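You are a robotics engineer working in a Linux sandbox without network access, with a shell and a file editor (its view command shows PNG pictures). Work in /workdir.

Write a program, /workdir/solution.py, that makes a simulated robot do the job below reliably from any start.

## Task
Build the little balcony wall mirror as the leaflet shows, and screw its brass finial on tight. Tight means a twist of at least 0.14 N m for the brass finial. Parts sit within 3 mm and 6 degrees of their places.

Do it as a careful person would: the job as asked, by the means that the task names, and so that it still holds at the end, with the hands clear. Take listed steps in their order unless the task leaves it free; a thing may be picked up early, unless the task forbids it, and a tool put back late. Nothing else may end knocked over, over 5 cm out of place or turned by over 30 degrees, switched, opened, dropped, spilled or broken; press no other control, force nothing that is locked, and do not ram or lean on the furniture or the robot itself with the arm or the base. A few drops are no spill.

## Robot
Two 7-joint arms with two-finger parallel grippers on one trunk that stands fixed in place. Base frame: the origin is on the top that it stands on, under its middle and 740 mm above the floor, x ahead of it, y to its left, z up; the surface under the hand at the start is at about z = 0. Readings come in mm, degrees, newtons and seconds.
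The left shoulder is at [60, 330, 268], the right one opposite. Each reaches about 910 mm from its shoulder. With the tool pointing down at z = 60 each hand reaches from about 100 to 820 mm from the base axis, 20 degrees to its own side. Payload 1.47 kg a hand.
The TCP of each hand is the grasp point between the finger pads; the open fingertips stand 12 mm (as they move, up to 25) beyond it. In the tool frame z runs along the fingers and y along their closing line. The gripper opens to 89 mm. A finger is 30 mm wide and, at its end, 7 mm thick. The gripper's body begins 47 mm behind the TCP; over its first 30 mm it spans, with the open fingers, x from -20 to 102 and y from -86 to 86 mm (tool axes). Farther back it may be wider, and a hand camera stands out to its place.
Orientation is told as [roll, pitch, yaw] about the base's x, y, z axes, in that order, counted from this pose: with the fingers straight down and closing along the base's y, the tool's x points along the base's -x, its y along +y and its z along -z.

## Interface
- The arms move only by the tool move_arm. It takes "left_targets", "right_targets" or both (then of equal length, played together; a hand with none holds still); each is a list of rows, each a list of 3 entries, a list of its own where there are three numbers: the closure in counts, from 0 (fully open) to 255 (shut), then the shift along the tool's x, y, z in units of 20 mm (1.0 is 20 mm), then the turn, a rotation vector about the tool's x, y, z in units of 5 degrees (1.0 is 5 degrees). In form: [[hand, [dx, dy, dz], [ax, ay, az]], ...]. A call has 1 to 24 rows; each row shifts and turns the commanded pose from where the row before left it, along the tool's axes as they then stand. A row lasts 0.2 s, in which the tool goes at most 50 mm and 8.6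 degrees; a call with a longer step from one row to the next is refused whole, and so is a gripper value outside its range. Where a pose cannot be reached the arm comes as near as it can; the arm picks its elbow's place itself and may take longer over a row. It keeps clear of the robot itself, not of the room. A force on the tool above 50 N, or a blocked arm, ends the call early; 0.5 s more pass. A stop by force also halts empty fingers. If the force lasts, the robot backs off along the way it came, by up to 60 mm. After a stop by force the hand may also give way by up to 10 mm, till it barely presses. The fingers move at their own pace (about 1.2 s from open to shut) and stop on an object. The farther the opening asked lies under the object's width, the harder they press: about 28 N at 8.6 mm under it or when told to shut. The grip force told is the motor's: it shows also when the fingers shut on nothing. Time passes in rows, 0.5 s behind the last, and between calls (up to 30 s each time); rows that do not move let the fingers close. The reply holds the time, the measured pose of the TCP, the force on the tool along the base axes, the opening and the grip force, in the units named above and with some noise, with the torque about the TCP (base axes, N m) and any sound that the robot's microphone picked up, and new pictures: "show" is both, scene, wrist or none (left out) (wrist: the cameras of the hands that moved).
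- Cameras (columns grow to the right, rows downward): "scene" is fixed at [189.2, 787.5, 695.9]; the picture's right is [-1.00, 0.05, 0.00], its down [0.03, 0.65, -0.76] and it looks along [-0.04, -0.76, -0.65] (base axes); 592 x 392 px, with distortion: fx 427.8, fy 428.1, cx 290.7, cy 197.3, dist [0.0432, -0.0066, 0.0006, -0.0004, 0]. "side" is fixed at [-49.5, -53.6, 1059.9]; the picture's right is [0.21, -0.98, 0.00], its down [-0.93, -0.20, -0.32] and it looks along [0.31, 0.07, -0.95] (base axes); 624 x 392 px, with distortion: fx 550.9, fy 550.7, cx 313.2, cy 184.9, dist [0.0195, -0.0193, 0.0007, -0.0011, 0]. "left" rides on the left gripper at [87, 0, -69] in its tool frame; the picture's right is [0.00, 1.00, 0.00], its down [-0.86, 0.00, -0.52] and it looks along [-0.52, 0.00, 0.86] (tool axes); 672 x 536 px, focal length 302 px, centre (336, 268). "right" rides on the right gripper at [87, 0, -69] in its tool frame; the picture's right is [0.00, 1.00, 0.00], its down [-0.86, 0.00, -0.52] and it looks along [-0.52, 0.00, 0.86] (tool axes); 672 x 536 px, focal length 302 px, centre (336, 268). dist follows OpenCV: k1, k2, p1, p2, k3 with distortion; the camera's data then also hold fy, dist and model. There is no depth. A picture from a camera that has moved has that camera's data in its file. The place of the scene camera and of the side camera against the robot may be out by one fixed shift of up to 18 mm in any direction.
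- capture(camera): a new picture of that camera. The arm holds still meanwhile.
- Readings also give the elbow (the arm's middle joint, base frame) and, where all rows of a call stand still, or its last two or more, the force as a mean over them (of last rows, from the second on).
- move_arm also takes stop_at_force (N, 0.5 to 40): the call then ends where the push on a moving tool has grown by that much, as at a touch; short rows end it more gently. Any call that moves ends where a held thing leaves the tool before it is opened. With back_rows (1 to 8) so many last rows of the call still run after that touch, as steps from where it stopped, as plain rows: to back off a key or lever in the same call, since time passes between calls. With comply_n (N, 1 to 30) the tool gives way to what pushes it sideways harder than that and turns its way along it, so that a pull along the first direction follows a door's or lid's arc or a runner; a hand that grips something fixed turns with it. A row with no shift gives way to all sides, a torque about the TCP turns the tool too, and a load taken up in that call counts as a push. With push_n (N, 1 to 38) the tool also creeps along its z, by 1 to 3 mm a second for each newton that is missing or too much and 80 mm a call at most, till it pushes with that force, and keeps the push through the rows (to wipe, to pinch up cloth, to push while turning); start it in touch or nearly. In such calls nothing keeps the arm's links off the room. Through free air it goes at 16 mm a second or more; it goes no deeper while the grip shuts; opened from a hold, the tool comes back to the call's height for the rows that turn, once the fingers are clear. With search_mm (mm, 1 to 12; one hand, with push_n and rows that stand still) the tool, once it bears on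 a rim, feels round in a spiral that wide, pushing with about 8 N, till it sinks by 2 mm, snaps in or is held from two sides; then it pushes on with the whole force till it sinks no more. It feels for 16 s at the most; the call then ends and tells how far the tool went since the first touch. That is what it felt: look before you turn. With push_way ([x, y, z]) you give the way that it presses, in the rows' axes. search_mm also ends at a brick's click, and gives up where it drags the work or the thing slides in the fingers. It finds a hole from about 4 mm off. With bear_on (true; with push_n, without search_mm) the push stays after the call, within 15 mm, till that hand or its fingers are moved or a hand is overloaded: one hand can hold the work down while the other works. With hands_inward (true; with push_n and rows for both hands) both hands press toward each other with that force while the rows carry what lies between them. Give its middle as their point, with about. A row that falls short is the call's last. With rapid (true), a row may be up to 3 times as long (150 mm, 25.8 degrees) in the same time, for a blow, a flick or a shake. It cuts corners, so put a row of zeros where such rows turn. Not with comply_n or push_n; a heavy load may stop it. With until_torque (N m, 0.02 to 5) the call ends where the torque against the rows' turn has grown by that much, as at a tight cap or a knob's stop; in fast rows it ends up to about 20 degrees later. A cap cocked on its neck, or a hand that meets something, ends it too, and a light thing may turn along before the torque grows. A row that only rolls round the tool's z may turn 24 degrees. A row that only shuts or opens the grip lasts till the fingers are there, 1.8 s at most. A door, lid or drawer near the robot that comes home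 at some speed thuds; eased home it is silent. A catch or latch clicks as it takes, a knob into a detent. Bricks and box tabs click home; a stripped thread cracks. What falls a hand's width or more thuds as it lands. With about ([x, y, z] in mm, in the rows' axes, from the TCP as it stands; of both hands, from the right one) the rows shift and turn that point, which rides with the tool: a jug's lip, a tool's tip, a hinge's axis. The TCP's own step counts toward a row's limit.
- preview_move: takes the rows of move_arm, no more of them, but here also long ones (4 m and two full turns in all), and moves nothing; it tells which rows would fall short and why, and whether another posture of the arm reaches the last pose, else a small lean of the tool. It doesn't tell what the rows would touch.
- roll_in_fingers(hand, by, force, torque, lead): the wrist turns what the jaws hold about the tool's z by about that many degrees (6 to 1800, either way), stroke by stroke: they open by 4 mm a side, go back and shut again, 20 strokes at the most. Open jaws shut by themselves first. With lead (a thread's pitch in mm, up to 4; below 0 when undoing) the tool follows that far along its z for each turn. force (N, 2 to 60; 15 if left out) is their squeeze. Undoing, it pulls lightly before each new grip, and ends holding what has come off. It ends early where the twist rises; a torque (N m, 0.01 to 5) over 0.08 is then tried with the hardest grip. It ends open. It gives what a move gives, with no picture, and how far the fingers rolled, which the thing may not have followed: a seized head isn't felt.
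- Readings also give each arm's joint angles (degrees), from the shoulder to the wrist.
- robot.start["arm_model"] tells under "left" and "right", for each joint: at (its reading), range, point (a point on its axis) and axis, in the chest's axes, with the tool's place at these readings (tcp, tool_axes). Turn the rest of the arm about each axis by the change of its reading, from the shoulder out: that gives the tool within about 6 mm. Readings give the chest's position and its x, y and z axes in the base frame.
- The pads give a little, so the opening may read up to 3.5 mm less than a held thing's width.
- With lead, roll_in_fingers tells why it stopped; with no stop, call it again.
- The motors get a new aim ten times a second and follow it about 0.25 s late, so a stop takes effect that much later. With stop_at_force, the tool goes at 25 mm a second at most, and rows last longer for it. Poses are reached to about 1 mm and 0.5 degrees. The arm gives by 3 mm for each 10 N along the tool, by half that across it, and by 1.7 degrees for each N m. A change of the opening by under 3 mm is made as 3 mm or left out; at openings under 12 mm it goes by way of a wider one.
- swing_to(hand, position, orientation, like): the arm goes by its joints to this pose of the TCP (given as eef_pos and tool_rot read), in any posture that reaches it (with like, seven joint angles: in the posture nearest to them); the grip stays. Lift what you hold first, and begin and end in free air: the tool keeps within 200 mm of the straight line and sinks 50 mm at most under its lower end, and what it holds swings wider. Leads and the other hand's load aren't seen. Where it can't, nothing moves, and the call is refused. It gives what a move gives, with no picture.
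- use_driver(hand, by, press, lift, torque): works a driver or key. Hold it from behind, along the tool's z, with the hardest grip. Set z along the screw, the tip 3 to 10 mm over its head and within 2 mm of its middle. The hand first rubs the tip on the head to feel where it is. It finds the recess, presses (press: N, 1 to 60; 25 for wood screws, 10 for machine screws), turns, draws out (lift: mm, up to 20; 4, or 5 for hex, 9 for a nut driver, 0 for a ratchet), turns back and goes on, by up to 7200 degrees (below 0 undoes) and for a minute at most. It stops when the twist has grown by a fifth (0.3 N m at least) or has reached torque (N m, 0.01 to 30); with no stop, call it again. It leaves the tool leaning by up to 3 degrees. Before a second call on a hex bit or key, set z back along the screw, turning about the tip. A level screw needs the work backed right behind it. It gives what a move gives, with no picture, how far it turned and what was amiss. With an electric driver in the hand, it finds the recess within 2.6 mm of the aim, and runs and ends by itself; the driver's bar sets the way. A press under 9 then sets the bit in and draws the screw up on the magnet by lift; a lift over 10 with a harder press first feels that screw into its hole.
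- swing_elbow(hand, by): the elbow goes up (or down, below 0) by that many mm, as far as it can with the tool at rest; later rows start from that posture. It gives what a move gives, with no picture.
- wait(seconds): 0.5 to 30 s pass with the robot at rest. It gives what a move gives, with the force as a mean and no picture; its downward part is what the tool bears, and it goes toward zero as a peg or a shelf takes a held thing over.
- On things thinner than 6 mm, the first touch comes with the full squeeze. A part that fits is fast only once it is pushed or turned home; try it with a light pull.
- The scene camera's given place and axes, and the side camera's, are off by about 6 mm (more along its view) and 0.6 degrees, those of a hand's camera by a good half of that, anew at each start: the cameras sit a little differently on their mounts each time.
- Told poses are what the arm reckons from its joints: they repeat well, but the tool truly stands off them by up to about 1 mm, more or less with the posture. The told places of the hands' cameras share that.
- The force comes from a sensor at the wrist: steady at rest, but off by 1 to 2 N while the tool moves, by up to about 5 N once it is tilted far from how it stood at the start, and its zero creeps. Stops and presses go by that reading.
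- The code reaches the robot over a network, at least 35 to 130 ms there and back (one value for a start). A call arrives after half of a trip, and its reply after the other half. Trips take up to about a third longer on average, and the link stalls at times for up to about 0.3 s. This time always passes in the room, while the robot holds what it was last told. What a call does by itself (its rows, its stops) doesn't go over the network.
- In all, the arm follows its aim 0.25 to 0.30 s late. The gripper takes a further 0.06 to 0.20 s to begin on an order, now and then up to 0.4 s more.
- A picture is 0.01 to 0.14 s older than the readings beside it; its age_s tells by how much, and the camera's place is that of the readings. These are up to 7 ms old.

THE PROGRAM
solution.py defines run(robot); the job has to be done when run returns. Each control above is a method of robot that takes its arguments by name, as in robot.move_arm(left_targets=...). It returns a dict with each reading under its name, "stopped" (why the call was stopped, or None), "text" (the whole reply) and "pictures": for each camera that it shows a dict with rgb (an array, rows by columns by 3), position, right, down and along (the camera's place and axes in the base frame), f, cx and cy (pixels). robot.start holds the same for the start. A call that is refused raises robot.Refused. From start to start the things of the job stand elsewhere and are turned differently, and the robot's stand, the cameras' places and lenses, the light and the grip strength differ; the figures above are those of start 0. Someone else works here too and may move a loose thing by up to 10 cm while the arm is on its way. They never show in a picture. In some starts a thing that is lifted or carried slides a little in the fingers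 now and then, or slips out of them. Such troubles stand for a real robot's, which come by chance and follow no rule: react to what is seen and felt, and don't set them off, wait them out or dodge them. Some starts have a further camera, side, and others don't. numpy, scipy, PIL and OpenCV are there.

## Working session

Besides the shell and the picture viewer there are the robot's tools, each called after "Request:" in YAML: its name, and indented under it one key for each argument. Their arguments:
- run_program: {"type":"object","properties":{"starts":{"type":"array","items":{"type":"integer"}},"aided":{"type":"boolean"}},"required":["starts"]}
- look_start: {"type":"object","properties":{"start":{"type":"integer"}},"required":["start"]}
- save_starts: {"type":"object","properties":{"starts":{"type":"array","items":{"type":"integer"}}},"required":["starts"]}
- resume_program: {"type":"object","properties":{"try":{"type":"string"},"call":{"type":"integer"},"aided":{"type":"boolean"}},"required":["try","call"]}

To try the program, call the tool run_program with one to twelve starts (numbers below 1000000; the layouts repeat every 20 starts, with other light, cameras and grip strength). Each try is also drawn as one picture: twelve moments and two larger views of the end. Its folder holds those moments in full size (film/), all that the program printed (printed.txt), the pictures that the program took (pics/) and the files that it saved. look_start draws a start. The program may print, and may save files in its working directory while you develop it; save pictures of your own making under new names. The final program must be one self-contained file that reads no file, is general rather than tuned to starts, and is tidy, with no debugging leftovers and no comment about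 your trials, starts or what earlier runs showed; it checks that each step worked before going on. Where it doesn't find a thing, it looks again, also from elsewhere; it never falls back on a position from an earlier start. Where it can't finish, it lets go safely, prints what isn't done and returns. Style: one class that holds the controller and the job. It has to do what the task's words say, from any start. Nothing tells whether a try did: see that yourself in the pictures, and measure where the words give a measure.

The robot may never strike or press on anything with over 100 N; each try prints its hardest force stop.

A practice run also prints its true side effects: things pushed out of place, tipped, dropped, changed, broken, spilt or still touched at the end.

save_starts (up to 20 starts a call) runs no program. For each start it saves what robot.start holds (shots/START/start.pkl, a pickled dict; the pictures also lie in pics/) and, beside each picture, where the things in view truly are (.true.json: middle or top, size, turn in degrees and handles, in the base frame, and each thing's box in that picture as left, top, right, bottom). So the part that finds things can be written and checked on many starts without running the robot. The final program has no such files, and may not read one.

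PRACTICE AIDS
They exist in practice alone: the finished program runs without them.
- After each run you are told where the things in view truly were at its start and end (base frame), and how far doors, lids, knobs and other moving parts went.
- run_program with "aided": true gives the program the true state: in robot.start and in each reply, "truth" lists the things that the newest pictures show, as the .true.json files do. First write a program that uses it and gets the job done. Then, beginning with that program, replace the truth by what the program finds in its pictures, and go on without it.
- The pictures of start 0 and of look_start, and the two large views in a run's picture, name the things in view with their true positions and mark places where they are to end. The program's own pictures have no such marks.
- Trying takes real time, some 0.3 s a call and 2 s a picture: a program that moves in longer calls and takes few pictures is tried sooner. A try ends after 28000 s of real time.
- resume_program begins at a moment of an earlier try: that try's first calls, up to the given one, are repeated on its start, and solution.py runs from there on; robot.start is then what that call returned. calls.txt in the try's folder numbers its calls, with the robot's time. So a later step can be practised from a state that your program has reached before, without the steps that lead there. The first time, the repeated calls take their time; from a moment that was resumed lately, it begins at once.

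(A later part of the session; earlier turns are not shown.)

Request:
run_program:
  starts: [112,113,114,115,116,117,118,119,120,121,122,123]

```text
start 112: the program ran to its end; ended at 830 s after 735 calls; force stops 0; side effects: none; picture: runs/052_start112/film.png
truly, at the start (base frame, mm): mirror wall sill middle [249.0, 175.0, 88.0], turned 37.0 degrees; short railing middle [261.0, 455.0, 24.0], turned -98.0 degrees; short railing middle [247.0, 360.0, 24.0], turned -98.0 degrees; long railing middle [313.0, 399.0, 24.0], turned -98.0 degrees; turned pillar middle [207.0, 455.0, 66.0], turned -98.0 degrees; turned pillar middle [196.0, 376.0, 66.0], turned -98.0 degrees; red canopy middle [283.0, -98.0, 16.0], turned 87.0 degrees; white dome middle [42.0, -166.0, 14.0], turned 2.0 degrees; brass finial middle [203.0, -95.0, 15.0], turned -132.0 degrees; balcony mirror leaflet middle [517.0, -166.0, 133.0], turned -100.0 degrees; canopy tray middle [266.0, -117.0, 7.0], turned -92.0 degrees
truly, at the end (base frame, mm): mirror wall sill middle [245.0, 170.0, 88.0], turned 38.0 degrees; short railing middle [196.0, 126.0, 30.0], turned 128.0 degrees; short railing middle [300.0, 207.0, 30.0], turned 128.0 degrees; long railing middle [263.0, 148.0, 30.0], turned -143.0 degrees; turned pillar middle [213.0, 137.0, 68.0], turned 150.0 degrees; turned pillar middle [285.0, 193.0, 68.0], turned -73.0 degrees; red canopy middle [242.0, 174.0, 129.0], turned 38.0 degrees; white dome middle [238.0, 179.0, 154.0], turned 164.0 degrees; brass finial middle [238.0, 179.0, 183.0], turned -163.0 degrees
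The mirror is built and its finial is tight.

start 113: the program ran to its end; ended at 830 s after 703 calls; force stops 0; side effects: none; picture: runs/052_start113/film.png
truly, at the start (base frame, mm): mirror wall sill middle [313.0, 100.0, 88.0], turned 93.0 degrees; short railing middle [259.0, 397.0, 24.0], turned -69.0 degrees; short railing middle [293.0, 308.0, 24.0], turned -69.0 degrees; long railing middle [332.0, 374.0, 24.0], turned -69.0 degrees; turned pillar middle [212.0, 371.0, 66.0], turned -69.0 degrees; turned pillar middle [240.0, 296.0, 66.0], turned -69.0 degrees; red canopy middle [329.0, -201.0, 16.0], turned -88.0 degrees; white dome middle [233.0, -158.0, 19.0], turned -88.0 degrees; brass finial middle [130.0, -155.0, 10.0], turned -165.0 degrees; balcony mirror leaflet middle [540.0, -247.0, 133.0], turned -90.0 degrees; railing tray middle [280.0, 354.0, 8.0], turned -69.0 degrees; canopy tray middle [290.0, -202.0, 7.0], turned -88.0 degrees
truly, at the end (base frame, mm): mirror wall sill middle [309.0, 102.0, 88.0], turned 90.0 degrees; short railing middle [315.0, 168.0, 30.0], turned 180.0 degrees; short railing middle [314.0, 36.0, 30.0], turned 180.0 degrees; long railing middle [338.0, 102.0, 30.0], turned -90.0 degrees; turned pillar middle [316.0, 57.0, 68.0], turned -109.0 degrees; turned pillar middle [316.0, 148.0, 68.0], turned -58.0 degrees; red canopy middle [305.0, 102.0, 129.0], turned 91.0 degrees; white dome middle [298.0, 103.0, 154.0], turned 19.0 degrees; brass finial middle [298.0, 102.0, 183.0], turned -169.0 degrees
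The mirror is built and its finial is tight.

start 114: the program ran to its end; ended at 798 s after 712 calls; force stops 0; side effects: none; picture: runs/052_start114/film.png
truly, at the start (base frame, mm): mirror wall sill middle [264.0, 148.0, 88.0], turned 177.0 degrees; short railing middle [292.0, 470.0, 24.0], turned -76.0 degrees; short railing middle [315.0, 377.0, 24.0], turned -76.0 degrees; long railing middle [362.0, 438.0, 24.0], turned -76.0 degrees; turned pillar middle [243.0, 450.0, 66.0], turned -76.0 degrees; turned pillar middle [262.0, 372.0, 66.0], turned -76.0 degrees; red canopy middle [349.0, -150.0, 16.0], turned -90.0 degrees; white dome middle [183.0, -199.0, 14.0], turned 40.0 degrees; brass finial middle [118.0, -157.0, 10.0], turned -84.0 degrees; railing tray middle [309.0, 425.0, 8.0], turned -76.0 degrees; balcony mirror leaflet middle [573.0, -202.0, 133.0], turned -78.0 degrees; canopy tray middle [310.0, -150.0, 7.0], turned -90.0 degrees
truly, at the end (base frame, mm): mirror wall sill middle [267.0, 153.0, 88.0], turned 175.0 degrees; short railing middle [202.0, 164.0, 30.0], turned -95.0 degrees; short railing middle [334.0, 153.0, 30.0], turned -95.0 degrees; long railing middle [270.0, 182.0, 30.0], turned 175.0 degrees; turned pillar middle [314.0, 157.0, 68.0], turned 133.0 degrees; turned pillar middle [222.0, 164.0, 68.0], turned -149.0 degrees; red canopy middle [267.0, 149.0, 129.0], turned 176.0 degrees; white dome middle [266.0, 142.0, 154.0], turned 78.0 degrees; brass finial middle [266.0, 142.0, 183.0], turned -19.0 degrees
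The mirror is built and its finial is tight.

start 115: the program ran to its end; ended at 875 s after 801 calls; force stops 0; side effects: none; picture: runs/052_start115/film.png
truly, at the start (base frame, mm): mirror wall sill middle [351.0, 3.0, 88.0], turned 81.0 degrees; short railing middle [262.0, 346.0, 24.0], turned -80.0 degrees; short railing middle [279.0, 251.0, 24.0], turned -80.0 degrees; long railing middle [330.0, 309.0, 24.0], turned -80.0 degrees; turned pillar middle [212.0, 329.0, 66.0], turned -80.0 degrees; turned pillar middle [226.0, 250.0, 66.0], turned -80.0 degrees; red canopy middle [345.0, -282.0, 16.0], turned -89.0 degrees; white dome middle [240.0, -220.0, 19.0], turned 110.0 degrees; brass finial middle [136.0, -210.0, 10.0], turned 33.0 degrees; railing tray middle [276.0, 300.0, 8.0], turned -80.0 degrees; balcony mirror leaflet middle [539.0, -270.0, 133.0], turned -86.0 degrees; canopy tray middle [306.0, -283.0, 7.0], turned -89.0 degrees
truly, at the end (base frame, mm): mirror wall sill middle [352.0, -2.0, 88.0], turned 80.0 degrees; short railing middle [346.0, -68.0, 30.0], turned 169.0 degrees; short railing middle [369.0, 62.0, 30.0], turned 170.0 degrees; long railing middle [381.0, -8.0, 30.0], turned -100.0 degrees; turned pillar middle [367.0, 42.0, 68.0], turned -65.0 degrees; turned pillar middle [351.0, -49.0, 68.0], turned -146.0 degrees; red canopy middle [349.0, -2.0, 129.0], turned 80.0 degrees; white dome middle [342.0, -1.0, 154.0], turned 98.0 degrees; brass finial middle [342.0, 0.0, 183.0], turned 3.0 degrees
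The mirror is built and its finial is tight.

start 116: the program ran to its end; ended at 1001 s after 868 calls; force stops 0; side effects: none; picture: runs/052_start116/film.png
truly, at the start (base frame, mm): mirror wall sill middle [242.0, -163.0, 88.0], turned -52.0 degrees; short railing middle [286.0, 144.0, 24.0], turned -97.0 degrees; short railing middle [275.0, 48.0, 24.0], turned -97.0 degrees; long railing middle [340.0, 89.0, 24.0], turned -97.0 degrees; turned pillar middle [232.0, 142.0, 66.0], turned -97.0 degrees; turned pillar middle [223.0, 63.0, 66.0], turned -97.0 degrees; red canopy middle [344.0, -412.0, 16.0], turned -89.0 degrees; white dome middle [89.0, -458.0, 14.0], turned 5.0 degrees; brass finial middle [225.0, -402.0, 15.0], turned -74.0 degrees; balcony mirror leaflet middle [576.0, -456.0, 133.0], turned -99.0 degrees; canopy tray middle [305.0, -413.0, 7.0], turned -89.0 degrees; railing tray middle [285.0, 95.0, 8.0], turned -97.0 degrees
truly, at the end (base frame, mm): mirror wall sill middle [243.0, -162.0, 88.0], turned -54.0 degrees; short railing middle [200.0, -112.0, 30.0], turned 36.0 degrees; short railing middle [277.0, -219.0, 30.0], turned 36.0 degrees; long railing middle [219.0, -179.0, 30.0], turned 126.0 degrees; turned pillar middle [264.0, -203.0, 68.0], turned 127.0 degrees; turned pillar middle [210.0, -129.0, 68.0], turned 73.0 degrees; red canopy middle [246.0, -159.0, 129.0], turned -54.0 degrees; white dome middle [251.0, -156.0, 154.0], turned -144.0 degrees; brass finial middle [251.0, -156.0, 183.0], turned -180.0 degrees; balcony mirror leaflet middle [576.0, -456.0, 133.0], turned -99.0 degrees
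Setback: the right hand falls short.
Setback: the finial lies in the fingers in no known way.
The mirror is built and its finial is tight.

start 117: the program ran to its end; ended at 988 s after 865 calls; force stops 0; side effects: none; picture: runs/052_start117/film.png
truly, at the start (base frame, mm): mirror wall sill middle [264.0, -62.0, 88.0], turned 73.0 degrees; short railing middle [305.0, 238.0, 24.0], turned -114.0 degrees; short railing middle [267.0, 150.0, 24.0], turned -114.0 degrees; long railing middle [341.0, 170.0, 24.0], turned -114.0 degrees; turned pillar middle [253.0, 252.0, 66.0], turned -114.0 degrees; turned pillar middle [221.0, 179.0, 66.0], turned -114.0 degrees; red canopy middle [329.0, -329.0, 16.0], turned -80.0 degrees; white dome middle [216.0, -291.0, 19.0], turned 154.0 degrees; brass finial middle [213.0, -360.0, 15.0], turned 154.0 degrees; balcony mirror leaflet middle [558.0, -313.0, 133.0], turned -91.0 degrees; canopy tray middle [291.0, -336.0, 7.0], turned -80.0 degrees; railing tray middle [290.0, 192.0, 8.0], turned -114.0 degrees
truly, at the end (base frame, mm): mirror wall sill middle [261.0, -70.0, 88.0], turned 72.0 degrees; short railing middle [285.0, -8.0, 30.0], turned 163.0 degrees; short railing middle [245.0, -135.0, 30.0], turned 163.0 degrees; long railing middle [288.0, -79.0, 30.0], turned 72.0 degrees; turned pillar middle [253.0, -116.0, 68.0], turned 32.0 degrees; turned pillar middle [281.0, -28.0, 68.0], turned 123.0 degrees; red canopy middle [257.0, -68.0, 129.0], turned 72.0 degrees; white dome middle [250.0, -67.0, 154.0], turned 154.0 degrees; brass finial middle [250.0, -67.0, 183.0], turned -45.0 degrees
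Setback: the short railing does not go into its seat.
Setback: the right hand falls short.
Setback: the right hand is stopped on its way.
Setback: there is no way to take the finial as it lies.
Setback: the right hand is stopped on its way.
The mirror is built and its finial is tight.

start 118: the program ran to its end; ended at 765 s after 687 calls; force stops 0; side effects: none; picture: runs/052_start118/film.png
truly, at the start (base frame, mm): mirror wall sill middle [321.0, -28.0, 88.0], turned 107.0 degrees; short railing middle [317.0, 323.0, 24.0], turned -115.0 degrees; short railing middle [276.0, 236.0, 24.0], turned -115.0 degrees; long railing middle [351.0, 254.0, 24.0], turned -115.0 degrees; turned pillar middle [266.0, 338.0, 66.0], turned -115.0 degrees; turned pillar middle [231.0, 266.0, 66.0], turned -115.0 degrees; red canopy middle [344.0, -322.0, 16.0], turned -87.0 degrees; white dome middle [247.0, -342.0, 19.0], turned -99.0 degrees; brass finial middle [143.0, -246.0, 10.0], turned -43.0 degrees; balcony mirror leaflet middle [593.0, -268.0, 133.0], turned -91.0 degrees; railing tray middle [301.0, 277.0, 8.0], turned -115.0 degrees; canopy tray middle [305.0, -324.0, 7.0], turned -87.0 degrees
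truly, at the end (base frame, mm): mirror wall sill middle [324.0, -30.0, 88.0], turned 107.0 degrees; short railing middle [309.0, 35.0, 30.0], turned -162.0 degrees; short railing middle [348.0, -91.0, 30.0], turned -162.0 degrees; long railing middle [352.0, -21.0, 30.0], turned -73.0 degrees; turned pillar middle [344.0, -72.0, 68.0], turned 56.0 degrees; turned pillar middle [317.0, 16.0, 68.0], turned -114.0 degrees; red canopy middle [320.0, -31.0, 129.0], turned 107.0 degrees; white dome middle [313.0, -34.0, 154.0], turned -119.0 degrees; brass finial middle [313.0, -33.0, 183.0], turned 117.0 degrees
The mirror is built and its finial is tight.

start 119: the program ran to its end; ended at 808 s after 713 calls; force stops 0; side effects: none; picture: runs/052_start119/film.png
truly, at the start (base frame, mm): mirror wall sill middle [259.0, -15.0, 88.0], turned 107.0 degrees; short railing middle [318.0, 351.0, 24.0], turned -101.0 degrees; short railing middle [300.0, 257.0, 24.0], turned -101.0 degrees; long railing middle [368.0, 292.0, 24.0], turned -101.0 degrees; turned pillar middle [264.0, 353.0, 66.0], turned -101.0 degrees; turned pillar middle [249.0, 275.0, 66.0], turned -101.0 degrees; red canopy middle [322.0, -270.0, 16.0], turned -88.0 degrees; white dome middle [216.0, -244.0, 19.0], turned 178.0 degrees; brass finial middle [96.0, -204.0, 10.0], turned -60.0 degrees; balcony mirror leaflet middle [554.0, -220.0, 133.0], turned -103.0 degrees; canopy tray middle [283.0, -271.0, 7.0], turned -88.0 degrees; railing tray middle [314.0, 303.0, 8.0], turned -101.0 degrees
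truly, at the end (base frame, mm): mirror wall sill middle [260.0, -22.0, 88.0], turned 106.0 degrees; short railing middle [246.0, 43.0, 30.0], turned -164.0 degrees; short railing middle [283.0, -84.0, 30.0], turned -164.0 degrees; long railing middle [288.0, -14.0, 30.0], turned 106.0 degrees; turned pillar middle [279.0, -64.0, 68.0], turned 60.0 degrees; turned pillar middle [254.0, 24.0, 68.0], turned 136.0 degrees; red canopy middle [256.0, -23.0, 129.0], turned 106.0 degrees; white dome middle [249.0, -25.0, 154.0], turned -151.0 degrees; brass finial middle [249.0, -25.0, 183.0], turned 117.0 degrees
Setback: the canopy lies in the fingers in no known way.
The mirror is built and its finial is tight.

start 120: the program ran to its end; ended at 754 s after 677 calls; force stops 0; side effects: none; picture: runs/052_start120/film.png
truly, at the start (base frame, mm): mirror wall sill middle [303.0, 3.0, 88.0], turned 111.0 degrees; short railing middle [266.0, 381.0, 24.0], turned -91.0 degrees; short railing middle [264.0, 285.0, 24.0], turned -91.0 degrees; long railing middle [325.0, 332.0, 24.0], turned -91.0 degrees; turned pillar middle [213.0, 375.0, 66.0], turned -91.0 degrees; turned pillar middle [211.0, 295.0, 66.0], turned -91.0 degrees; red canopy middle [356.0, -262.0, 16.0], turned -91.0 degrees; white dome middle [247.0, -237.0, 19.0], turned 76.0 degrees; brass finial middle [101.0, -181.0, 10.0], turned -151.0 degrees; railing tray middle [270.0, 333.0, 8.0], turned -91.0 degrees; balcony mirror leaflet middle [589.0, -231.0, 133.0], turned -95.0 degrees; canopy tray middle [317.0, -262.0, 7.0], turned -91.0 degrees
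truly, at the end (base frame, mm): mirror wall sill middle [306.0, -2.0, 88.0], turned 111.0 degrees; short railing middle [287.0, 61.0, 30.0], turned -159.0 degrees; short railing middle [334.0, -62.0, 30.0], turned -159.0 degrees; long railing middle [333.0, 8.0, 30.0], turned 111.0 degrees; turned pillar middle [296.0, 44.0, 68.0], turned 21.0 degrees; turned pillar middle [329.0, -42.0, 68.0], turned -85.0 degrees; red canopy middle [302.0, -3.0, 129.0], turned 111.0 degrees; white dome middle [295.0, -6.0, 154.0], turned 95.0 degrees; brass finial middle [296.0, -6.0, 183.0], turned 131.0 degrees
The mirror is built and its finial is tight.

start 121: the program ran to its end; ended at 804 s after 710 calls; force stops 0; side effects: none; picture: runs/052_start121/film.png
truly, at the start (base frame, mm): mirror wall sill middle [255.0, 125.0, 88.0], turned 40.0 degrees; short railing middle [311.0, 471.0, 24.0], turned -90.0 degrees; short railing middle [312.0, 375.0, 24.0], turned -90.0 degrees; long railing middle [371.0, 423.0, 24.0], turned -90.0 degrees; turned pillar middle [258.0, 463.0, 66.0], turned -90.0 degrees; turned pillar middle [258.0, 383.0, 66.0], turned -90.0 degrees; red canopy middle [349.0, -150.0, 16.0], turned -90.0 degrees; white dome middle [242.0, -87.0, 19.0], turned 47.0 degrees; brass finial middle [122.0, -172.0, 10.0], turned 62.0 degrees; balcony mirror leaflet middle [536.0, -101.0, 133.0], turned -87.0 degrees; canopy tray middle [310.0, -150.0, 7.0], turned -90.0 degrees
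truly, at the end (base frame, mm): mirror wall sill middle [262.0, 130.0, 88.0], turned 38.0 degrees; short railing middle [317.0, 167.0, 30.0], turned 128.0 degrees; short railing middle [213.0, 85.0, 30.0], turned 129.0 degrees; long railing middle [280.0, 107.0, 30.0], turned -142.0 degrees; turned pillar middle [230.0, 97.0, 68.0], turned -19.0 degrees; turned pillar middle [302.0, 153.0, 68.0], turned 53.0 degrees; red canopy middle [260.0, 134.0, 129.0], turned 38.0 degrees; white dome middle [255.0, 140.0, 154.0], turned -176.0 degrees; brass finial middle [255.0, 139.0, 183.0], turned 125.0 degrees
The mirror is built and its finial is tight.

start 122: the program ran to its end; ended at 1055 s after 730 calls; force stops 0; side effects: none; picture: runs/052_start122/film.png
truly, at the start (base frame, mm): mirror wall sill middle [255.0, 89.0, 88.0], turned 79.0 degrees; short railing middle [251.0, 412.0, 24.0], turned -101.0 degrees; short railing middle [233.0, 318.0, 24.0], turned -101.0 degrees; long railing middle [300.0, 353.0, 24.0], turned -101.0 degrees; turned pillar middle [197.0, 414.0, 66.0], turned -101.0 degrees; turned pillar middle [182.0, 335.0, 66.0], turned -101.0 degrees; red canopy middle [304.0, -222.0, 16.0], turned -91.0 degrees; white dome middle [39.0, -208.0, 14.0], turned 51.0 degrees; brass finial middle [122.0, -161.0, 10.0], turned -119.0 degrees; balcony mirror leaflet middle [492.0, -254.0, 133.0], turned -94.0 degrees; canopy tray middle [265.0, -222.0, 7.0], turned -91.0 degrees
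truly, at the end (base frame, mm): mirror wall sill middle [256.0, 88.0, 88.0], turned 79.0 degrees; short railing middle [248.0, 23.0, 30.0], turned 169.0 degrees; short railing middle [287.0, 119.0, 21.0], turned 170.0 degrees; long railing middle [301.0, 353.0, 24.0], turned -101.0 degrees; turned pillar middle [197.0, 414.0, 66.0], turned -101.0 degrees; turned pillar middle [182.0, 335.0, 66.0], turned -101.0 degrees; red canopy middle [304.0, -222.0, 16.0], turned -91.0 degrees; white dome middle [39.0, -208.0, 14.0], turned 51.0 degrees; brass finial middle [122.0, -161.0, 10.0], turned -119.0 degrees
Setback: the left hand is stopped on its way.
Setback: the short railing is not in its seat.
Setback: the short railing is nowhere to be seen.
Setback: the short railing is nowhere to be seen.
Setback: the short railing is nowhere to be seen.
Setback: the short railing is nowhere to be seen.
Setback: the short railing is nowhere to be seen.
Setback: the short railing is nowhere to be seen.
Setback: the short railing is nowhere to be seen.
Setback: the short railing is nowhere to be seen.
Setback: the short railing is nowhere to be seen.
Setback: the short railing is nowhere to be seen.
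Not done: short railing, long railing, pillar, pillar, canopy, dome, finial

start 123: the program ran to its end; ended at 819 s after 718 calls; force stops 0; side effects: none; picture: runs/052_start123/film.png
truly, at the start (base frame, mm): mirror wall sill middle [288.0, -112.0, 88.0], turned -9.0 degrees; short railing middle [297.0, 276.0, 24.0], turned -100.0 degrees; short railing middle [281.0, 181.0, 24.0], turned -100.0 degrees; long railing middle [348.0, 218.0, 24.0], turned -100.0 degrees; turned pillar middle [244.0, 277.0, 66.0], turned -100.0 degrees; turned pillar middle [230.0, 198.0, 66.0], turned -100.0 degrees; red canopy middle [349.0, -350.0, 16.0], turned -90.0 degrees; white dome middle [175.0, -386.0, 14.0], turned -127.0 degrees; brass finial middle [257.0, -361.0, 15.0], turned 31.0 degrees; balcony mirror leaflet middle [587.0, -346.0, 133.0], turned -86.0 degrees; railing tray middle [294.0, 228.0, 8.0], turned -100.0 degrees; canopy tray middle [310.0, -350.0, 7.0], turned -90.0 degrees
truly, at the end (base frame, mm): mirror wall sill middle [287.0, -111.0, 88.0], turned -9.0 degrees; short railing middle [351.0, -126.0, 30.0], turned 81.0 degrees; short railing middle [221.0, -105.0, 30.0], turned 80.0 degrees; long railing middle [282.0, -139.0, 30.0], turned 171.0 degrees; turned pillar middle [240.0, -110.0, 68.0], turned 85.0 degrees; turned pillar middle [331.0, -125.0, 68.0], turned 54.0 degrees; red canopy middle [287.0, -107.0, 129.0], turned -9.0 degrees; white dome middle [288.0, -100.0, 154.0], turned -152.0 degrees; brass finial middle [288.0, -100.0, 183.0], turned -158.0 degrees
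The mirror is built and its finial is tight.
```

```bash
cd /workdir; ls; ls runs | tail -15; wc -l solution.py; ls runs/052_start122 runs/052_start117
```

```text
dev
mk.sh
mont.py
pics
runs
shots
solution.py
src
src_027
src_032
src_036
src_037
src_040
src_042a
src_043
src_046
src_051
start0
tab.py
049_start96
050_start82
051_start75
052_start112
052_start113
052_start114
052_start115
052_start116
052_start117
052_start118
052_start119
052_start120
052_start121
052_start122
052_start123
1979 solution.py
runs/052_start117:
calls.txt
film
film.png
pics
printed.txt
solution.py

runs/052_start122:
calls.txt
film
film.png
pics
printed.txt
solution.py
```

View /workdir/runs/052_start122/film.png

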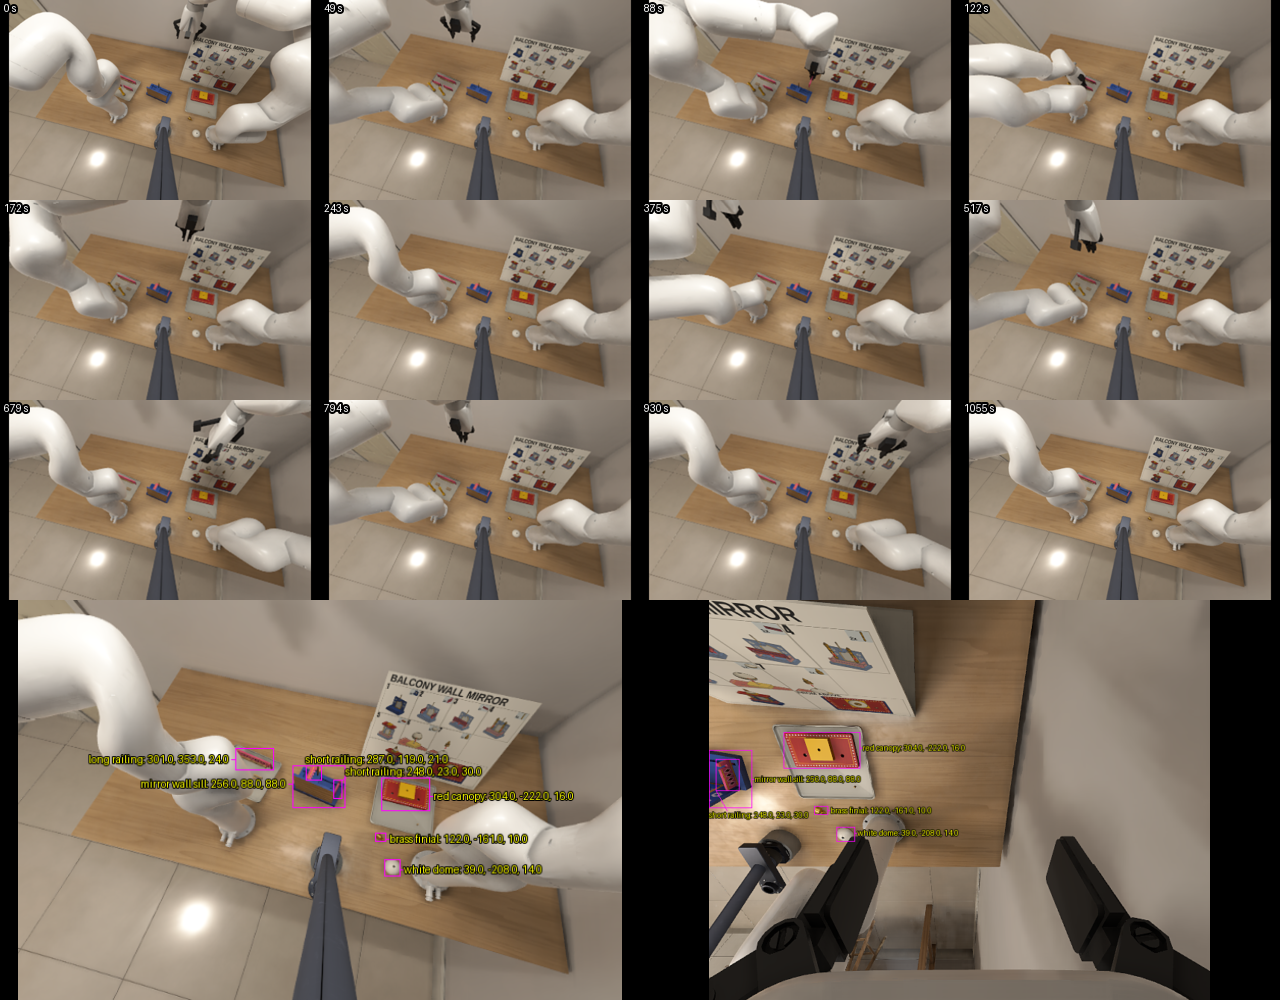

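```bash
cd /workdir; cat runs/052_start122/printed.txt; cut -c1-220 runs/052_start122/calls.txt | head -150; ls runs/052_start122/pics | head -100
```

```text
Setback: the left hand is stopped on its way.
Setback: the short railing is not in its seat.
Setback: the short railing is nowhere to be seen.
Setback: the short railing is nowhere to be seen.
Setback: the short railing is nowhere to be seen.
Setback: the short railing is nowhere to be seen.
Setback: the short railing is nowhere to be seen.
Setback: the short railing is nowhere to be seen.
Setback: the short railing is nowhere to be seen.
Setback: the short railing is nowhere to be seen.
Setback: the short railing is nowhere to be seen.
Setback: the short railing is nowhere to be seen.
Not done: short railing, long railing, pillar, pillar, canopy, dome, finial
1 0.1 s preview_move
2 3.5 s swing_to
3 3.6 s preview_move
4 4.7 s move_arm
5 6.9 s swing_to
6 7.0 s capture
7 7.9 s preview_move
8 12.1 s swing_to
9 12.2 s capture
10 12.4 s preview_move
11 14.8 s swing_to
12 15.8 s move_arm
13 15.9 s capture
14 16.1 s preview_move
15 17.1 s move_arm
16 19.4 s swing_to
17 20.4 s move_arm
18 20.5 s capture
19 20.7 s preview_move
20 23.1 s swing_to
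21 23.2 s capture
22 23.4 s preview_move
23 25.3 s swing_to
24 25.4 s capture
25 25.6 s preview_move
26 27.6 s swing_to
27 27.6 s capture
28 27.8 s preview_move
29 30.2 s swing_to
30 30.3 s capture
31 41.8 s preview_move
32 44.4 s swing_to
33 46.4 s swing_to
34 46.5 s preview_move
35 48.6 s swing_to
36 48.7 s capture
37 48.9 s preview_move
38 52.0 s swing_to
39 52.1 s capture
40 52.3 s preview_move
41 54.9 s swing_to
42 55.0 s capture
43 55.2 s preview_move
44 57.1 s swing_to
45 57.1 s capture
46 57.4 s preview_move
47 59.3 s swing_to
48 59.4 s capture
49 59.6 s preview_move
50 62.2 s swing_to
51 62.3 s capture
52 64.7 s preview_move
53 64.8 s preview_move
54 64.9 s preview_move
55 65.0 s preview_move
56 66.8 s move_arm
57 67.0 s preview_move
58 71.4 s swing_to
59 71.5 s capture
60 73.2 s preview_move
61 74.6 s move_arm
62 74.7 s capture
63 76.5 s preview_move
64 77.3 s move_arm
65 79.7 s move_arm
66 81.1 s move_arm
67 82.5 s move_arm
68 83.5 s move_arm
69 83.6 s capture
70 83.7 s preview_move
71 83.8 s preview_move
72 84.0 s preview_move
73 85.7 s move_arm
74 88.1 s swing_to
75 89.7 s move_arm
76 89.8 s capture
77 89.9 s preview_move
78 90.0 s preview_move
79 90.1 s preview_move
80 91.1 s move_arm
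81 92.0 s swing_to
82 93.0 s move_arm
83 93.1 s capture
84 93.2 s preview_move
85 96.5 s move_arm
86 96.5 s capture
87 96.7 s preview_move
88 97.5 s move_arm
89 98.3 s move_arm
90 100.1 s move_arm
91 101.1 s move_arm
92 102.5 s move_arm
93 104.0 s move_arm
94 104.0 s capture
95 105.3 s move_arm
96 106.7 s move_arm
97 107.9 s move_arm
98 108.0 s capture
99 109.2 s preview_move
100 109.3 s preview_move
101 109.4 s preview_move
102 109.5 s preview_move
103 110.5 s move_arm
104 110.6 s preview_move
105 112.7 s swing_to
106 112.8 s capture
107 114.6 s preview_move
108 115.8 s move_arm
109 115.9 s capture
110 117.7 s preview_move
111 118.5 s move_arm
112 120.9 s move_arm
113 122.1 s move_arm
114 123.5 s move_arm
115 124.5 s move_arm
116 124.6 s capture
117 124.8 s preview_move
118 124.8 s preview_move
119 125.0 s preview_move
120 126.2 s move_arm
121 128.1 s swing_to
122 129.6 s move_arm
123 133.4 s move_arm
124 133.5 s capture
125 133.7 s preview_move
126 134.9 s move_arm
127 135.0 s capture
128 136.7 s preview_move
129 138.2 s move_arm
130 138.3 s capture
131 140.5 s preview_move
132 141.9 s move_arm
133 142.0 s capture
134 144.1 s move_arm
135 148.1 s move_arm
136 148.2 s preview_move
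137 153.0 s swing_to
138 153.0 s capture
139 154.4 s preview_move
140 158.7 s swing_to
141 158.8 s capture
142 160.2 s preview_move
143 162.5 s swing_to
144 162.6 s capture
145 164.2 s preview_move
146 167.6 s swing_to
147 167.7 s capture
148 169.1 s preview_move
149 172.2 s swing_to
150 172.2 s capture
000_left.json
000_left.png
000_right.json
000_right.png
000_scene.json
000_scene.png
000_side.json
000_side.png
007_right.json
007_right.png
011_right.json
011_right.png
015_right.json
015_right.png
021_right.json
021_right.png
024_right.json
024_right.png
028_right.json
028_right.png
031_right.json
031_right.png
034_right.json
034_right.png
042_left.json
042_left.png
045_left.json
045_left.png
049_left.json
049_left.png
052_left.json
052_left.png
055_left.json
055_left.png
059_left.json
059_left.png
068_left.json
068_left.png
071_left.json
071_left.png
080_left.json
080_left.png
088_left.json
088_left.png
095_left.json
095_left.png
099_left.json
099_left.png
109_left.json
109_left.png
113_left.json
113_left.png
122_left.json
122_left.png
126_left.json
126_left.png
134_left.json
134_left.png
143_left.json
143_left.png
146_left.json
146_left.png
150_left.json
150_left.png
153_left.json
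153_left.png
160_left.json
160_left.png
163_left.json
163_left.png
167_left.json
167_left.png
170_left.json
170_left.png
174_left.json
174_left.png
177_left.json
177_left.png
181_left.json
181_left.png
184_left.json
184_left.png
188_left.json
188_left.png
194_right.json
194_right.png
197_right.json
197_right.png
201_right.json
201_right.png
205_right.json
205_right.png
208_right.json
208_right.png
211_right.json
211_right.png
215_right.json
215_right.png
218_right.json
218_right.png
```

```bash
cd /workdir; wc -l src/*; cat src/10_geometry* src/20_shapes*
```

```text
   103 src/10_geometry.py
   284 src/20_shapes.py
   302 src/30_vision.py
   108 src/35_arms.py
   147 src/38_plan.py
   228 src/40_core.py
   188 src/50_look.py
   169 src/60_handle.py
   146 src/65_pick.py
   234 src/70_place.py
    68 src/80_job.py
  1977 total
"""Builds the balcony wall mirror: short railings, long railing, pillars, canopy, dome, finial.

Lengths are in mm and angles in degrees. A pose is a 4 x 4 matrix in the base frame.
Every thing is found by fitting its shape to the pictures of the hand cameras.
"""
import contextlib
import functools
import itertools
from types import SimpleNamespace as Record

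import cv2
import numpy as np
from scipy.optimize import least_squares
from scipy.spatial.transform import Rotation

inverse = np.linalg.inv
norm = np.linalg.norm
UP = np.array([0.0, 0.0, 1.0])


# ---------------------------------------------------------------- poses

def frame(place=(0, 0, 0), roll=0.0, pitch=0.0, yaw=0.0):
    pose = np.eye(4)
    pose[:3, :3] = Rotation.from_euler("xyz", [roll, pitch, yaw], degrees=True).as_matrix()
    pose[:3, 3] = place
    return pose


def pose_of(place, axes):
    pose = frame(place)
    pose[:3, :3] = Rotation.from_matrix(np.transpose(axes)).as_matrix()
    return pose


def twist(vector):
    """The pose given by a shift and a rotation vector."""
    pose = np.eye(4)
    pose[:3, :3] = cv2.Rodrigues(np.radians(np.asarray(vector[3:6], float)))[0]
    pose[:3, 3] = vector[:3]
    return pose


def untwist(pose):
    return np.r_[pose[:3, 3], Rotation.from_matrix(pose[:3, :3]).as_rotvec(degrees=True)]


def shifted(pose, shift):
    """The pose moved along the base's axes."""
    pose = pose.copy()
    pose[:3, 3] += shift
    return pose


def spun(pose, centre, angle):
    """The pose turned clockwise about the upright through the centre."""
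    return frame(centre, yaw=-angle) @ shifted(pose, -centre)


def between(start, goal, share):
    pose = start @ twist(untwist(inverse(start) @ goal) * [0, 0, 0, share, share, share])
    return shifted(pose, share * (goal[:3, 3] - start[:3, 3]))


def line(start, goal):
    """Poses about every 20 mm along the straight way."""
    return [between(start, goal, share) for share in np.linspace(0, 1, int(apart(start, goal)[0] / 20) + 4)]


def apart(one, other):
    """Distance and angle between two poses."""
    step = untwist(inverse(one) @ other)
    return norm(step[:3]), norm(step[3:])


def carry(pose, points):
    return np.asarray(points, float) @ pose[:3, :3].T + pose[:3, 3]


def bearing(vector):
    return np.degrees(np.arctan2(vector[1], vector[0]))


def wrapped(angle):
    return (angle + 180) % 360 - 180


def tilt_of(pose):
    return np.degrees(np.arccos(np.clip(pose[2, 2], -1, 1)))


def heading_of(tool):
    return bearing(tool[:3, 1]) - 90


FINGERS_DOWN = np.diag([-1.0, 1.0, -1.0, 1.0])


def tool_pose(place, heading, lean=0.0):
    """The hand camera looks toward the heading; a lean above 0 raises the camera's side."""
    return frame(place, 0, lean, heading) @ FINGERS_DOWN


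# ---------------------------------------------------------------- shapes

BLUE, PINK, RED, YELLOW, BRASS, WHITE = range(6)

# Kinds of edges. Beyond a hollow one it is darker, those at its ends tell one railing from another,
# and a painted one shows well only face on.
PLAIN, HOLLOW, END, PAINTED = range(4)


def solid(x, y, z, rounding=0.0):
    """A box by its three spans (a lone number is a span about 0), its upright corners rounded."""
    spans = np.array([(-s, s) if np.isscalar(s) else sorted(s) for s in (x, y, z)], float)
    return Record(low=spans[:, 0], high=spans[:, 1], rounding=rounding)


def rod(radius, z, x=0.0, y=0.0):
    return solid((x - radius, x + radius), (y - radius, y + radius), z, radius)


def edge(start, end, normal, colour, kind=PLAIN, spacing=3.0):
    """Samples of a sharp edge, as rows of point, direction, face normal, colour and kind.

    Seen from outside, the face lies to the left of the edge.
    """
    start, end = np.array(start, float), np.array(end, float)
    length = norm(end - start)
    count = max(2, round(length / spacing))
    return [np.r_[start + (end - start) * (i + 0.5) / count, (end - start) / length, normal, colour, kind]
            for i in range(count)]


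def rectangle(x, y, z, colour, inset=1.0, spacing=3.0):
    """The four edges of a level face, short of its corners."""
    (x0, x1), (y0, y1) = x, y
    sides = [((x0 + inset, y0), (x1 - inset, y0)), ((x1, y0 + inset), (x1, y1 - inset)),
             ((x1 - inset, y1), (x0 + inset, y1)), ((x0, y1 - inset), (x0, y0 + inset))]
    return [row for a, b in sides for row in edge((*a, z), (*b, z), UP, colour, spacing=spacing)]


def circle(radius, z, colour, face, x=0.0, y=0.0, count=16):
    """A round edge of a "top" or "bottom" face, of a "hole", or of the wall "above" or "below" it."""
    rows = []
    for angle in np.linspace(0, 2 * np.pi, count, endpoint=False):
        out = np.array([np.cos(angle), np.sin(angle), 0])
        normal, way = {"top": (UP, 1), "hole": (UP, -1), "bottom": (-UP, -1),
                       "above": (out, 1), "below": (out, -1)}[face]
        kind = HOLLOW if face == "hole" else PLAIN
        rows.append(np.r_[(x, y, z) + radius * out, way * np.cross(UP, out), normal, colour, kind])
    return rows


def flank(profile, colour, spacing=2.0):
    """Samples of a turned surface, as rows of radius, height, radial and axial normal and colour."""
    rows = []
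    for a, b in zip(np.array(profile, float), np.array(profile[1:], float)):
        length = norm(b - a)
        count = max(1, round(length / spacing))
        rows += [np.r_[a + (b - a) * (i + 0.5) / count, (b - a)[::-1] * (1, -1) / length, colour]
                 for i in range(count)]
    return rows


def surface(solids, spacing):
    """Points all over the solids."""
    clouds = []
    for box in solids:
        grids = [np.linspace(a, b, int((b - a) / spacing) + 2) for a, b in zip(box.low, box.high)]
        points = np.stack(np.meshgrid(*grids), -1).reshape(-1, 3)
        points = points[((points == box.low) | (points == box.high)).any(1)]
        core = np.clip(points[:, :2], box.low[:2] + box.rounding, box.high[:2] - box.rounding)
        out = points[:, :2] - core
        points[:, :2] = core + out * np.minimum(1, box.rounding / (norm(out, axis=1, keepdims=True) + 1e-9))
        clouds.append(points)
    return np.vstack(clouds)


def turned(profile):
    angles = np.linspace(0, 2 * np.pi, 16, endpoint=False)
    return np.array([(r * np.cos(a), r * np.sin(a), z) for r, z in profile for a in angles])


def shape(colour, solids, edges, flanks=(), hull=None, period=360):
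    """Solids block sight and motion, the hull spans what shows the colour, the look repeats by the period.

    Riders are other shapes, each with its pose on this one.
    """
    hull = surface(solids, 400.0) if hull is None else hull
    return Record(colour=colour, solids=solids, edges=np.array(edges), flanks=np.array(flanks).reshape(-1, 5),
                  hull=hull, middle=(hull.min(0) + hull.max(0)) / 2, points=surface(solids, 10.0), period=period,
                  riders=[])


def sill_shape():
    """The origin is on the table under the stud; the wall stands on the side of +y."""
    rows = rectangle((-85, 85), (-58, 36), 18, BLUE, inset=5, spacing=4.5)
    rows += rectangle((-72, 72), (26.2, 34), 118, BLUE, spacing=6)
    rows += edge((-12, 25, 118), (-12, -9, 118), UP, BLUE) + edge((12, -9, 118), (12, 25, 118), UP, BLUE)
    rows += edge((-11, -9.9, 118), (11, -9.9, 118), UP, BLUE)
    for s in (-1, 1):
        low, high = (22, 114)[::s]
        rows += edge((s * 72, 26.2, low), (s * 72, 26.2, high), (0, -1, 0), BLUE, spacing=6)
        rows += edge((s * 72, 34, low), (s * 72, 34, high), (s, 0, 0), BLUE, spacing=6)
        rows += edge((-s * 60, -40 + s * 3.35, 18), (s * 60, -40 + s * 3.35, 18), UP, BLUE, HOLLOW)
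        rows += edge((s * 78.4, -40 + s * 2, 18), (s * 78.4, -40 - s * 2, 18), UP, BLUE, HOLLOW)
        rows += circle(3.8, 18, BLUE, "hole", s * 46, -18, 12)
        for x in (-66, 66):
            front, back = (19, -35)[::s]
            rows += edge((x + s * 3.3, front, 18), (x + s * 3.3, back, 18), UP, BLUE, HOLLOW)
            rows += edge((x - s * 2, -16 + s * 36.3, 18), (x + s * 2, -16 + s * 36.3, 18), UP, BLUE, HOLLOW)
    body = [solid(85, (-58, 36), (0, 18), 4), solid(72, (26.2, 34), (18, 118)), solid(12, (-9.9, 26.2), (108, 118))]
    return shape(BLUE, body + [rod(3, (118, 176))], rows, flank([(3, 142), (3, 174)], BRASS), surface(body, 400.0))


def railing_shape(half, notches, depth, period):
    """The origin is under the middle; the notches are open at the top, or at the bottom."""
    ends = np.sort(np.r_[-half, half, np.add(notches, 4.7), np.add(notches, -4.7)]).reshape(-1, 2)
    tops, feet = (ends, [(-half, half)]) if depth[1] > 19 else ([(-half, half)], ends)
    rows = []
    for span in tops:
        rows += rectangle(span, (-3, 3), 38, PINK, inset=0.8, spacing=2)
    for s in (-1, 1):
        for a, b in feet:
            a, b = (b - 1, a + 1)[::s]
            rows += edge((a, s * 3, 0), (b, s * 3, 0), (0, s, 0), PINK)
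            rows += edge((b, s * 3, 8.2), (a, s * 3, 8.2), (0, s, 0), PINK, PAINTED, 2)
            rows += edge((a, s * 3, 10.4), (b, s * 3, 10.4), (0, s, 0), PINK, PAINTED, 2)
        for a, b in tops:
            a, b = (a + 1, b - 1)[::s]
            rows += edge((a, s * 3, 38), (b, s * 3, 38), (0, s, 0), PINK)
            rows += edge((a, s * 3, 34.3), (b, s * 3, 34.3), (0, s, 0), PINK, PAINTED, 2)
        rows += edge((s * half, -2 * s, 0), (s * half, 2 * s, 0), (s, 0, 0), PINK, spacing=0.6)
        rows += edge((s * half, -2 * s, 38), (s * half, 2 * s, 38), UP, PINK, spacing=0.8)
        for side in (-1, 1):
            low, high = (1, 37)[::s * side]
            rows += edge((s * half, side * 3, low), (s * half, side * 3, high), (s, 0, 0), PINK)
            rows += edge((s * half, side * 3, high), (s * half, side * 3, low), (0, side, 0), PINK)
            low, high = (depth[0] + 2, depth[1] - 2)[::s * side]
            for x in np.subtract(notches, s * 3.4):
                rows += edge((x, side * 3, high), (x, side * 3, low), (0, side, 0), PINK, spacing=1.5)
    posts = np.sort(np.r_[-half, half, np.add(notches, 3.4), np.add(notches, -3.4)]).reshape(-1, 2)
    rail = solid(half, 3, (0, 19) if depth[1] > 19 else (19, 38))
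    rows = [np.r_[row[:10], END] if abs(row[4]) > 0.5 else row for row in rows]
    return shape(PINK, [solid(span, 3, depth) for span in posts] + [rail], rows, period=period)


def pillar_shape():
    """The origin is at the end of the lower tenon."""
    flanks = flank([(8.5, 10), (8.5, 18)], YELLOW, 1.0) + flank([(8.5, 100), (8.5, 108)], YELLOW, 1.0)
    flanks += flank([(6.8, 34), (6.8, 84)], YELLOW, 4.0)
    rows = circle(8.5, 9, YELLOW, "above", count=24) + circle(8.5, 109, YELLOW, "top", count=24)
    rows += circle(8.5, 109, YELLOW, "below") + circle(8.5, 9, YELLOW, "bottom")
    for z in (51, 67):
        rows += circle(7.0, z - 1.1, YELLOW, "below") + circle(7.0, z + 1.1, YELLOW, "above")
    solids = [rod(3.5, (0, 118)), rod(6.7, (9, 109)), rod(8.5, (9, 19)), rod(8.5, (99, 109))]
    return shape(YELLOW, solids, rows, flanks, turned([(8, 9), (8, 109)]), period=0)


def canopy_shape():
    """The origin is under the stud's hole; the pillars' holes lie on the side of -y."""
    rows = rectangle((-80, 80), (-50, 36), 10, RED, inset=5) + rectangle((-27, 27), (-27, 27), 22, YELLOW, spacing=2)
    rows += circle(3.35, 22, YELLOW, "hole")
    for s in (-1, 1):
        rows += [np.r_[row[:10], PLAIN] for row in circle(4.4, 10, RED, "hole", s * 46, -18)]
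    plate = solid(80, (-50, 36), (0, 10), 4)
    return shape(RED, [plate, solid(27, 27, (10, 22))], rows, hull=surface([plate], 400.0))


def dome_shape():
    """The origin is under the hole."""
    angles = np.radians(np.arange(3, 76, 3))
    profile = list(zip(24.8 * np.cos(angles), 8.8 + 19.6 * np.sin(angles)))
    rows = circle(3.35, 26.9, WHITE, "hole") + circle(24.8, 11, WHITE, "above", count=48)
    rows += circle(24.9, 10.5, WHITE, "top", count=48)
    solids = [rod(24.2, (4, 10.5)), rod(18, (0, 22)), rod(8, (0, 26))]
    return shape(WHITE, solids, rows, flank(profile, WHITE, 0.5), turned(profile + [(18, 0)]), period=0)


def finial_shape():
    """The origin is under the hole."""
    profile = [(10.1, 0.6), (10.1, 13.2), (4.3, 17.5), (7, 21.5), (1, 32)]
    flanks = flank(profile[:2], BRASS, 0.8) + flank([(6.7, 22), (1.5, 31.1)], BRASS, 0.8)
    rows = circle(10.1, 0.1, BRASS, "above", count=32) + circle(10.1, 0.1, BRASS, "bottom", count=20)
    rows += circle(10.1, 13.6, BRASS, "top", count=32) + circle(7, 21.5, BRASS, "bottom", count=12)
    solids = [rod(10.1, (0, 13.6)), rod(4.3, (13, 26)), rod(1, (26, 32))]
    return shape(BRASS, solids, rows, flanks, turned(profile), period=0)


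def tray_shape(x, y, pegs=()):
    rims = [solid(x, (s * (y - 5), s * y), (0, 13)) for s in (-1, 1)]
    rims += [solid((s * (x - 5), s * x), y, (0, 13)) for s in (-1, 1)]
    rows = rectangle((-x, x), (-y, y), 13, WHITE, inset=14, spacing=6)
    return shape(WHITE, [solid(x, y, (0, 5))] + rims + [rod(2.5, (0, 12), *peg) for peg in pegs], rows, period=180)


def leaflet_shape():
    """The origin is in the middle of the lower edge, with z out of the printed face. Its top merges with the wall."""
    corners = [(-210, 190, 0), (-210, 0, 0), (210, 0, 0), (210, 190, 0)]
    rows = [row for a, b in zip(corners, corners[1:]) for row in edge(a, b, UP, WHITE, spacing=6)]
    return shape(WHITE, [solid(210, (-4, 300), (-100, 0))], rows, hull=surface([solid(210, (0, 190), 1)], 400.0))


SHAPES = {
    "leaflet": leaflet_shape(),
    "railing tray": tray_shape(105, 90),
    "canopy tray": tray_shape(105, 100, [(55, -62), (-55, 62)]),
    "sill": sill_shape(),
    "canopy": canopy_shape(),
    "long railing": railing_shape(78, [-66, 66], (0, 19), 180),
    "short railing": railing_shape(36, [-24], (19, 38), 360),
    "pillar": pillar_shape(),
    "dome": dome_shape(),
    "finial": finial_shape(),
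}
TRAYS = ("railing tray", "canopy tray")
RAILINGS = ("long railing", "short railing")
PAIRS = ("short railing", "pillar")

# Kinds that may be taken for each other are sorted out together; earlier families mask the later ones.
FAMILIES = [("leaflet",), ("sill",), TRAYS, ("canopy",), RAILINGS, ("pillar",), ("dome",), ("finial",)]

# The ways in which a thing can rest on a floor at z = 0.
POSTURES = {kind: [frame()] for kind in SHAPES}
POSTURES["leaflet"] = [frame((0, 0, 5.5), roll=60)]
POSTURES["pillar"] = [frame((0, 0, 2)), frame((0, 0, 8.5), pitch=90)]
POSTURES["finial"] += [frame((0, 0, 10.1), pitch=90), frame((0, 0, 14.4), pitch=112)]
POSTURES["long railing"] += [frame((0, 0, 3), roll=90)]
POSTURES["short railing"] += [frame((0, 0, 3), roll=roll) for roll in (90, -90)]

# The leaflet faces the robot; all else may be turned any way.
HEADINGS = {"leaflet": range(-140, -39, 5)}


def with_riders(model, riders):
    hull = np.vstack([model.hull] + [carry(seat, rider.hull) for seat, rider in riders])
    return Record(**{**vars(model), "riders": riders, "hull": hull})


@functools.lru_cache(maxsize=None)
def likenesses(kind):
    """The turns about its own z after which a thing looks the same."""
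    return [frame(yaw=angle) for angle in range(0, 360, SHAPES[kind].period or 15)]


def fingertip(gap):
    """How far the fingertips stand beyond the TCP."""
    return np.sqrt(55.0 ** 2 - (gap / 2 - 8.9) ** 2) - 30.0


def gripper_solids(gap):
    """Fingers, links and the front of the body, then the rest of the hand, in the tool's frame."""
    tip, half = fingertip(gap), gap / 2
    solids = [solid(20.5, 49.5, (-78, -47), 10)]
    for s in (-1, 1):
        solids += [solid(15, (s * half, s * (half + 7)), (tip - 39, tip)),
                   solid(12, (s * (half + 7), s * (half + 13.5)), (tip - 39, tip - 9)),
                   solid(14, (s * (half + 2), s * (half + 18)), (-48, tip - 39)),
                   solid(8, (s * (half + 18), s * (54 + 0.38 * gap)), (-50 - 0.42 * gap, tip - 49))]
    rest = [solid(26, 50, (-120, -78), 12), solid(38, 48, (-165, -120), 25), rod(43, (-290, -165)),
            solid((-55, -25), 16, (-123, -80)), solid((72, 111), 15, (-100, -61)), solid((30, 75), 6, (-128, -90))]
    return solids, rest


def distance(points, box):
    """From each point to the solid; below 0 inside it."""
    out = np.maximum(box.low - points, points - box.high)
    flat = out[:, :2] + box.rounding
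    side = norm(np.maximum(flat, 0), axis=1) + np.minimum(flat.max(1), 0) - box.rounding
    both = np.stack([side, out[:, 2]], 1)
    return norm(np.maximum(both, 0), axis=1) + np.minimum(both.max(1), 0)


def hidden(eye, points, solids, margin):
    """Which points the solids, grown by the margin, hide from the eye."""
    rays = eye - points
    rays[np.abs(rays) < 1e-9] = 1e-9
    blocked = np.zeros(len(points), bool)
    for box in solids:
        grow = margin - np.array([0.3, 0.3, 0]) * box.rounding * (margin < 0)
        a, b = (box.low - grow - points) / rays, (box.high + grow - points) / rays
        enter, leave = np.minimum(a, b).max(1), np.maximum(a, b).min(1)
        blocked |= (leave > np.maximum(enter, 0)) & (enter < 1)
    return blocked
```

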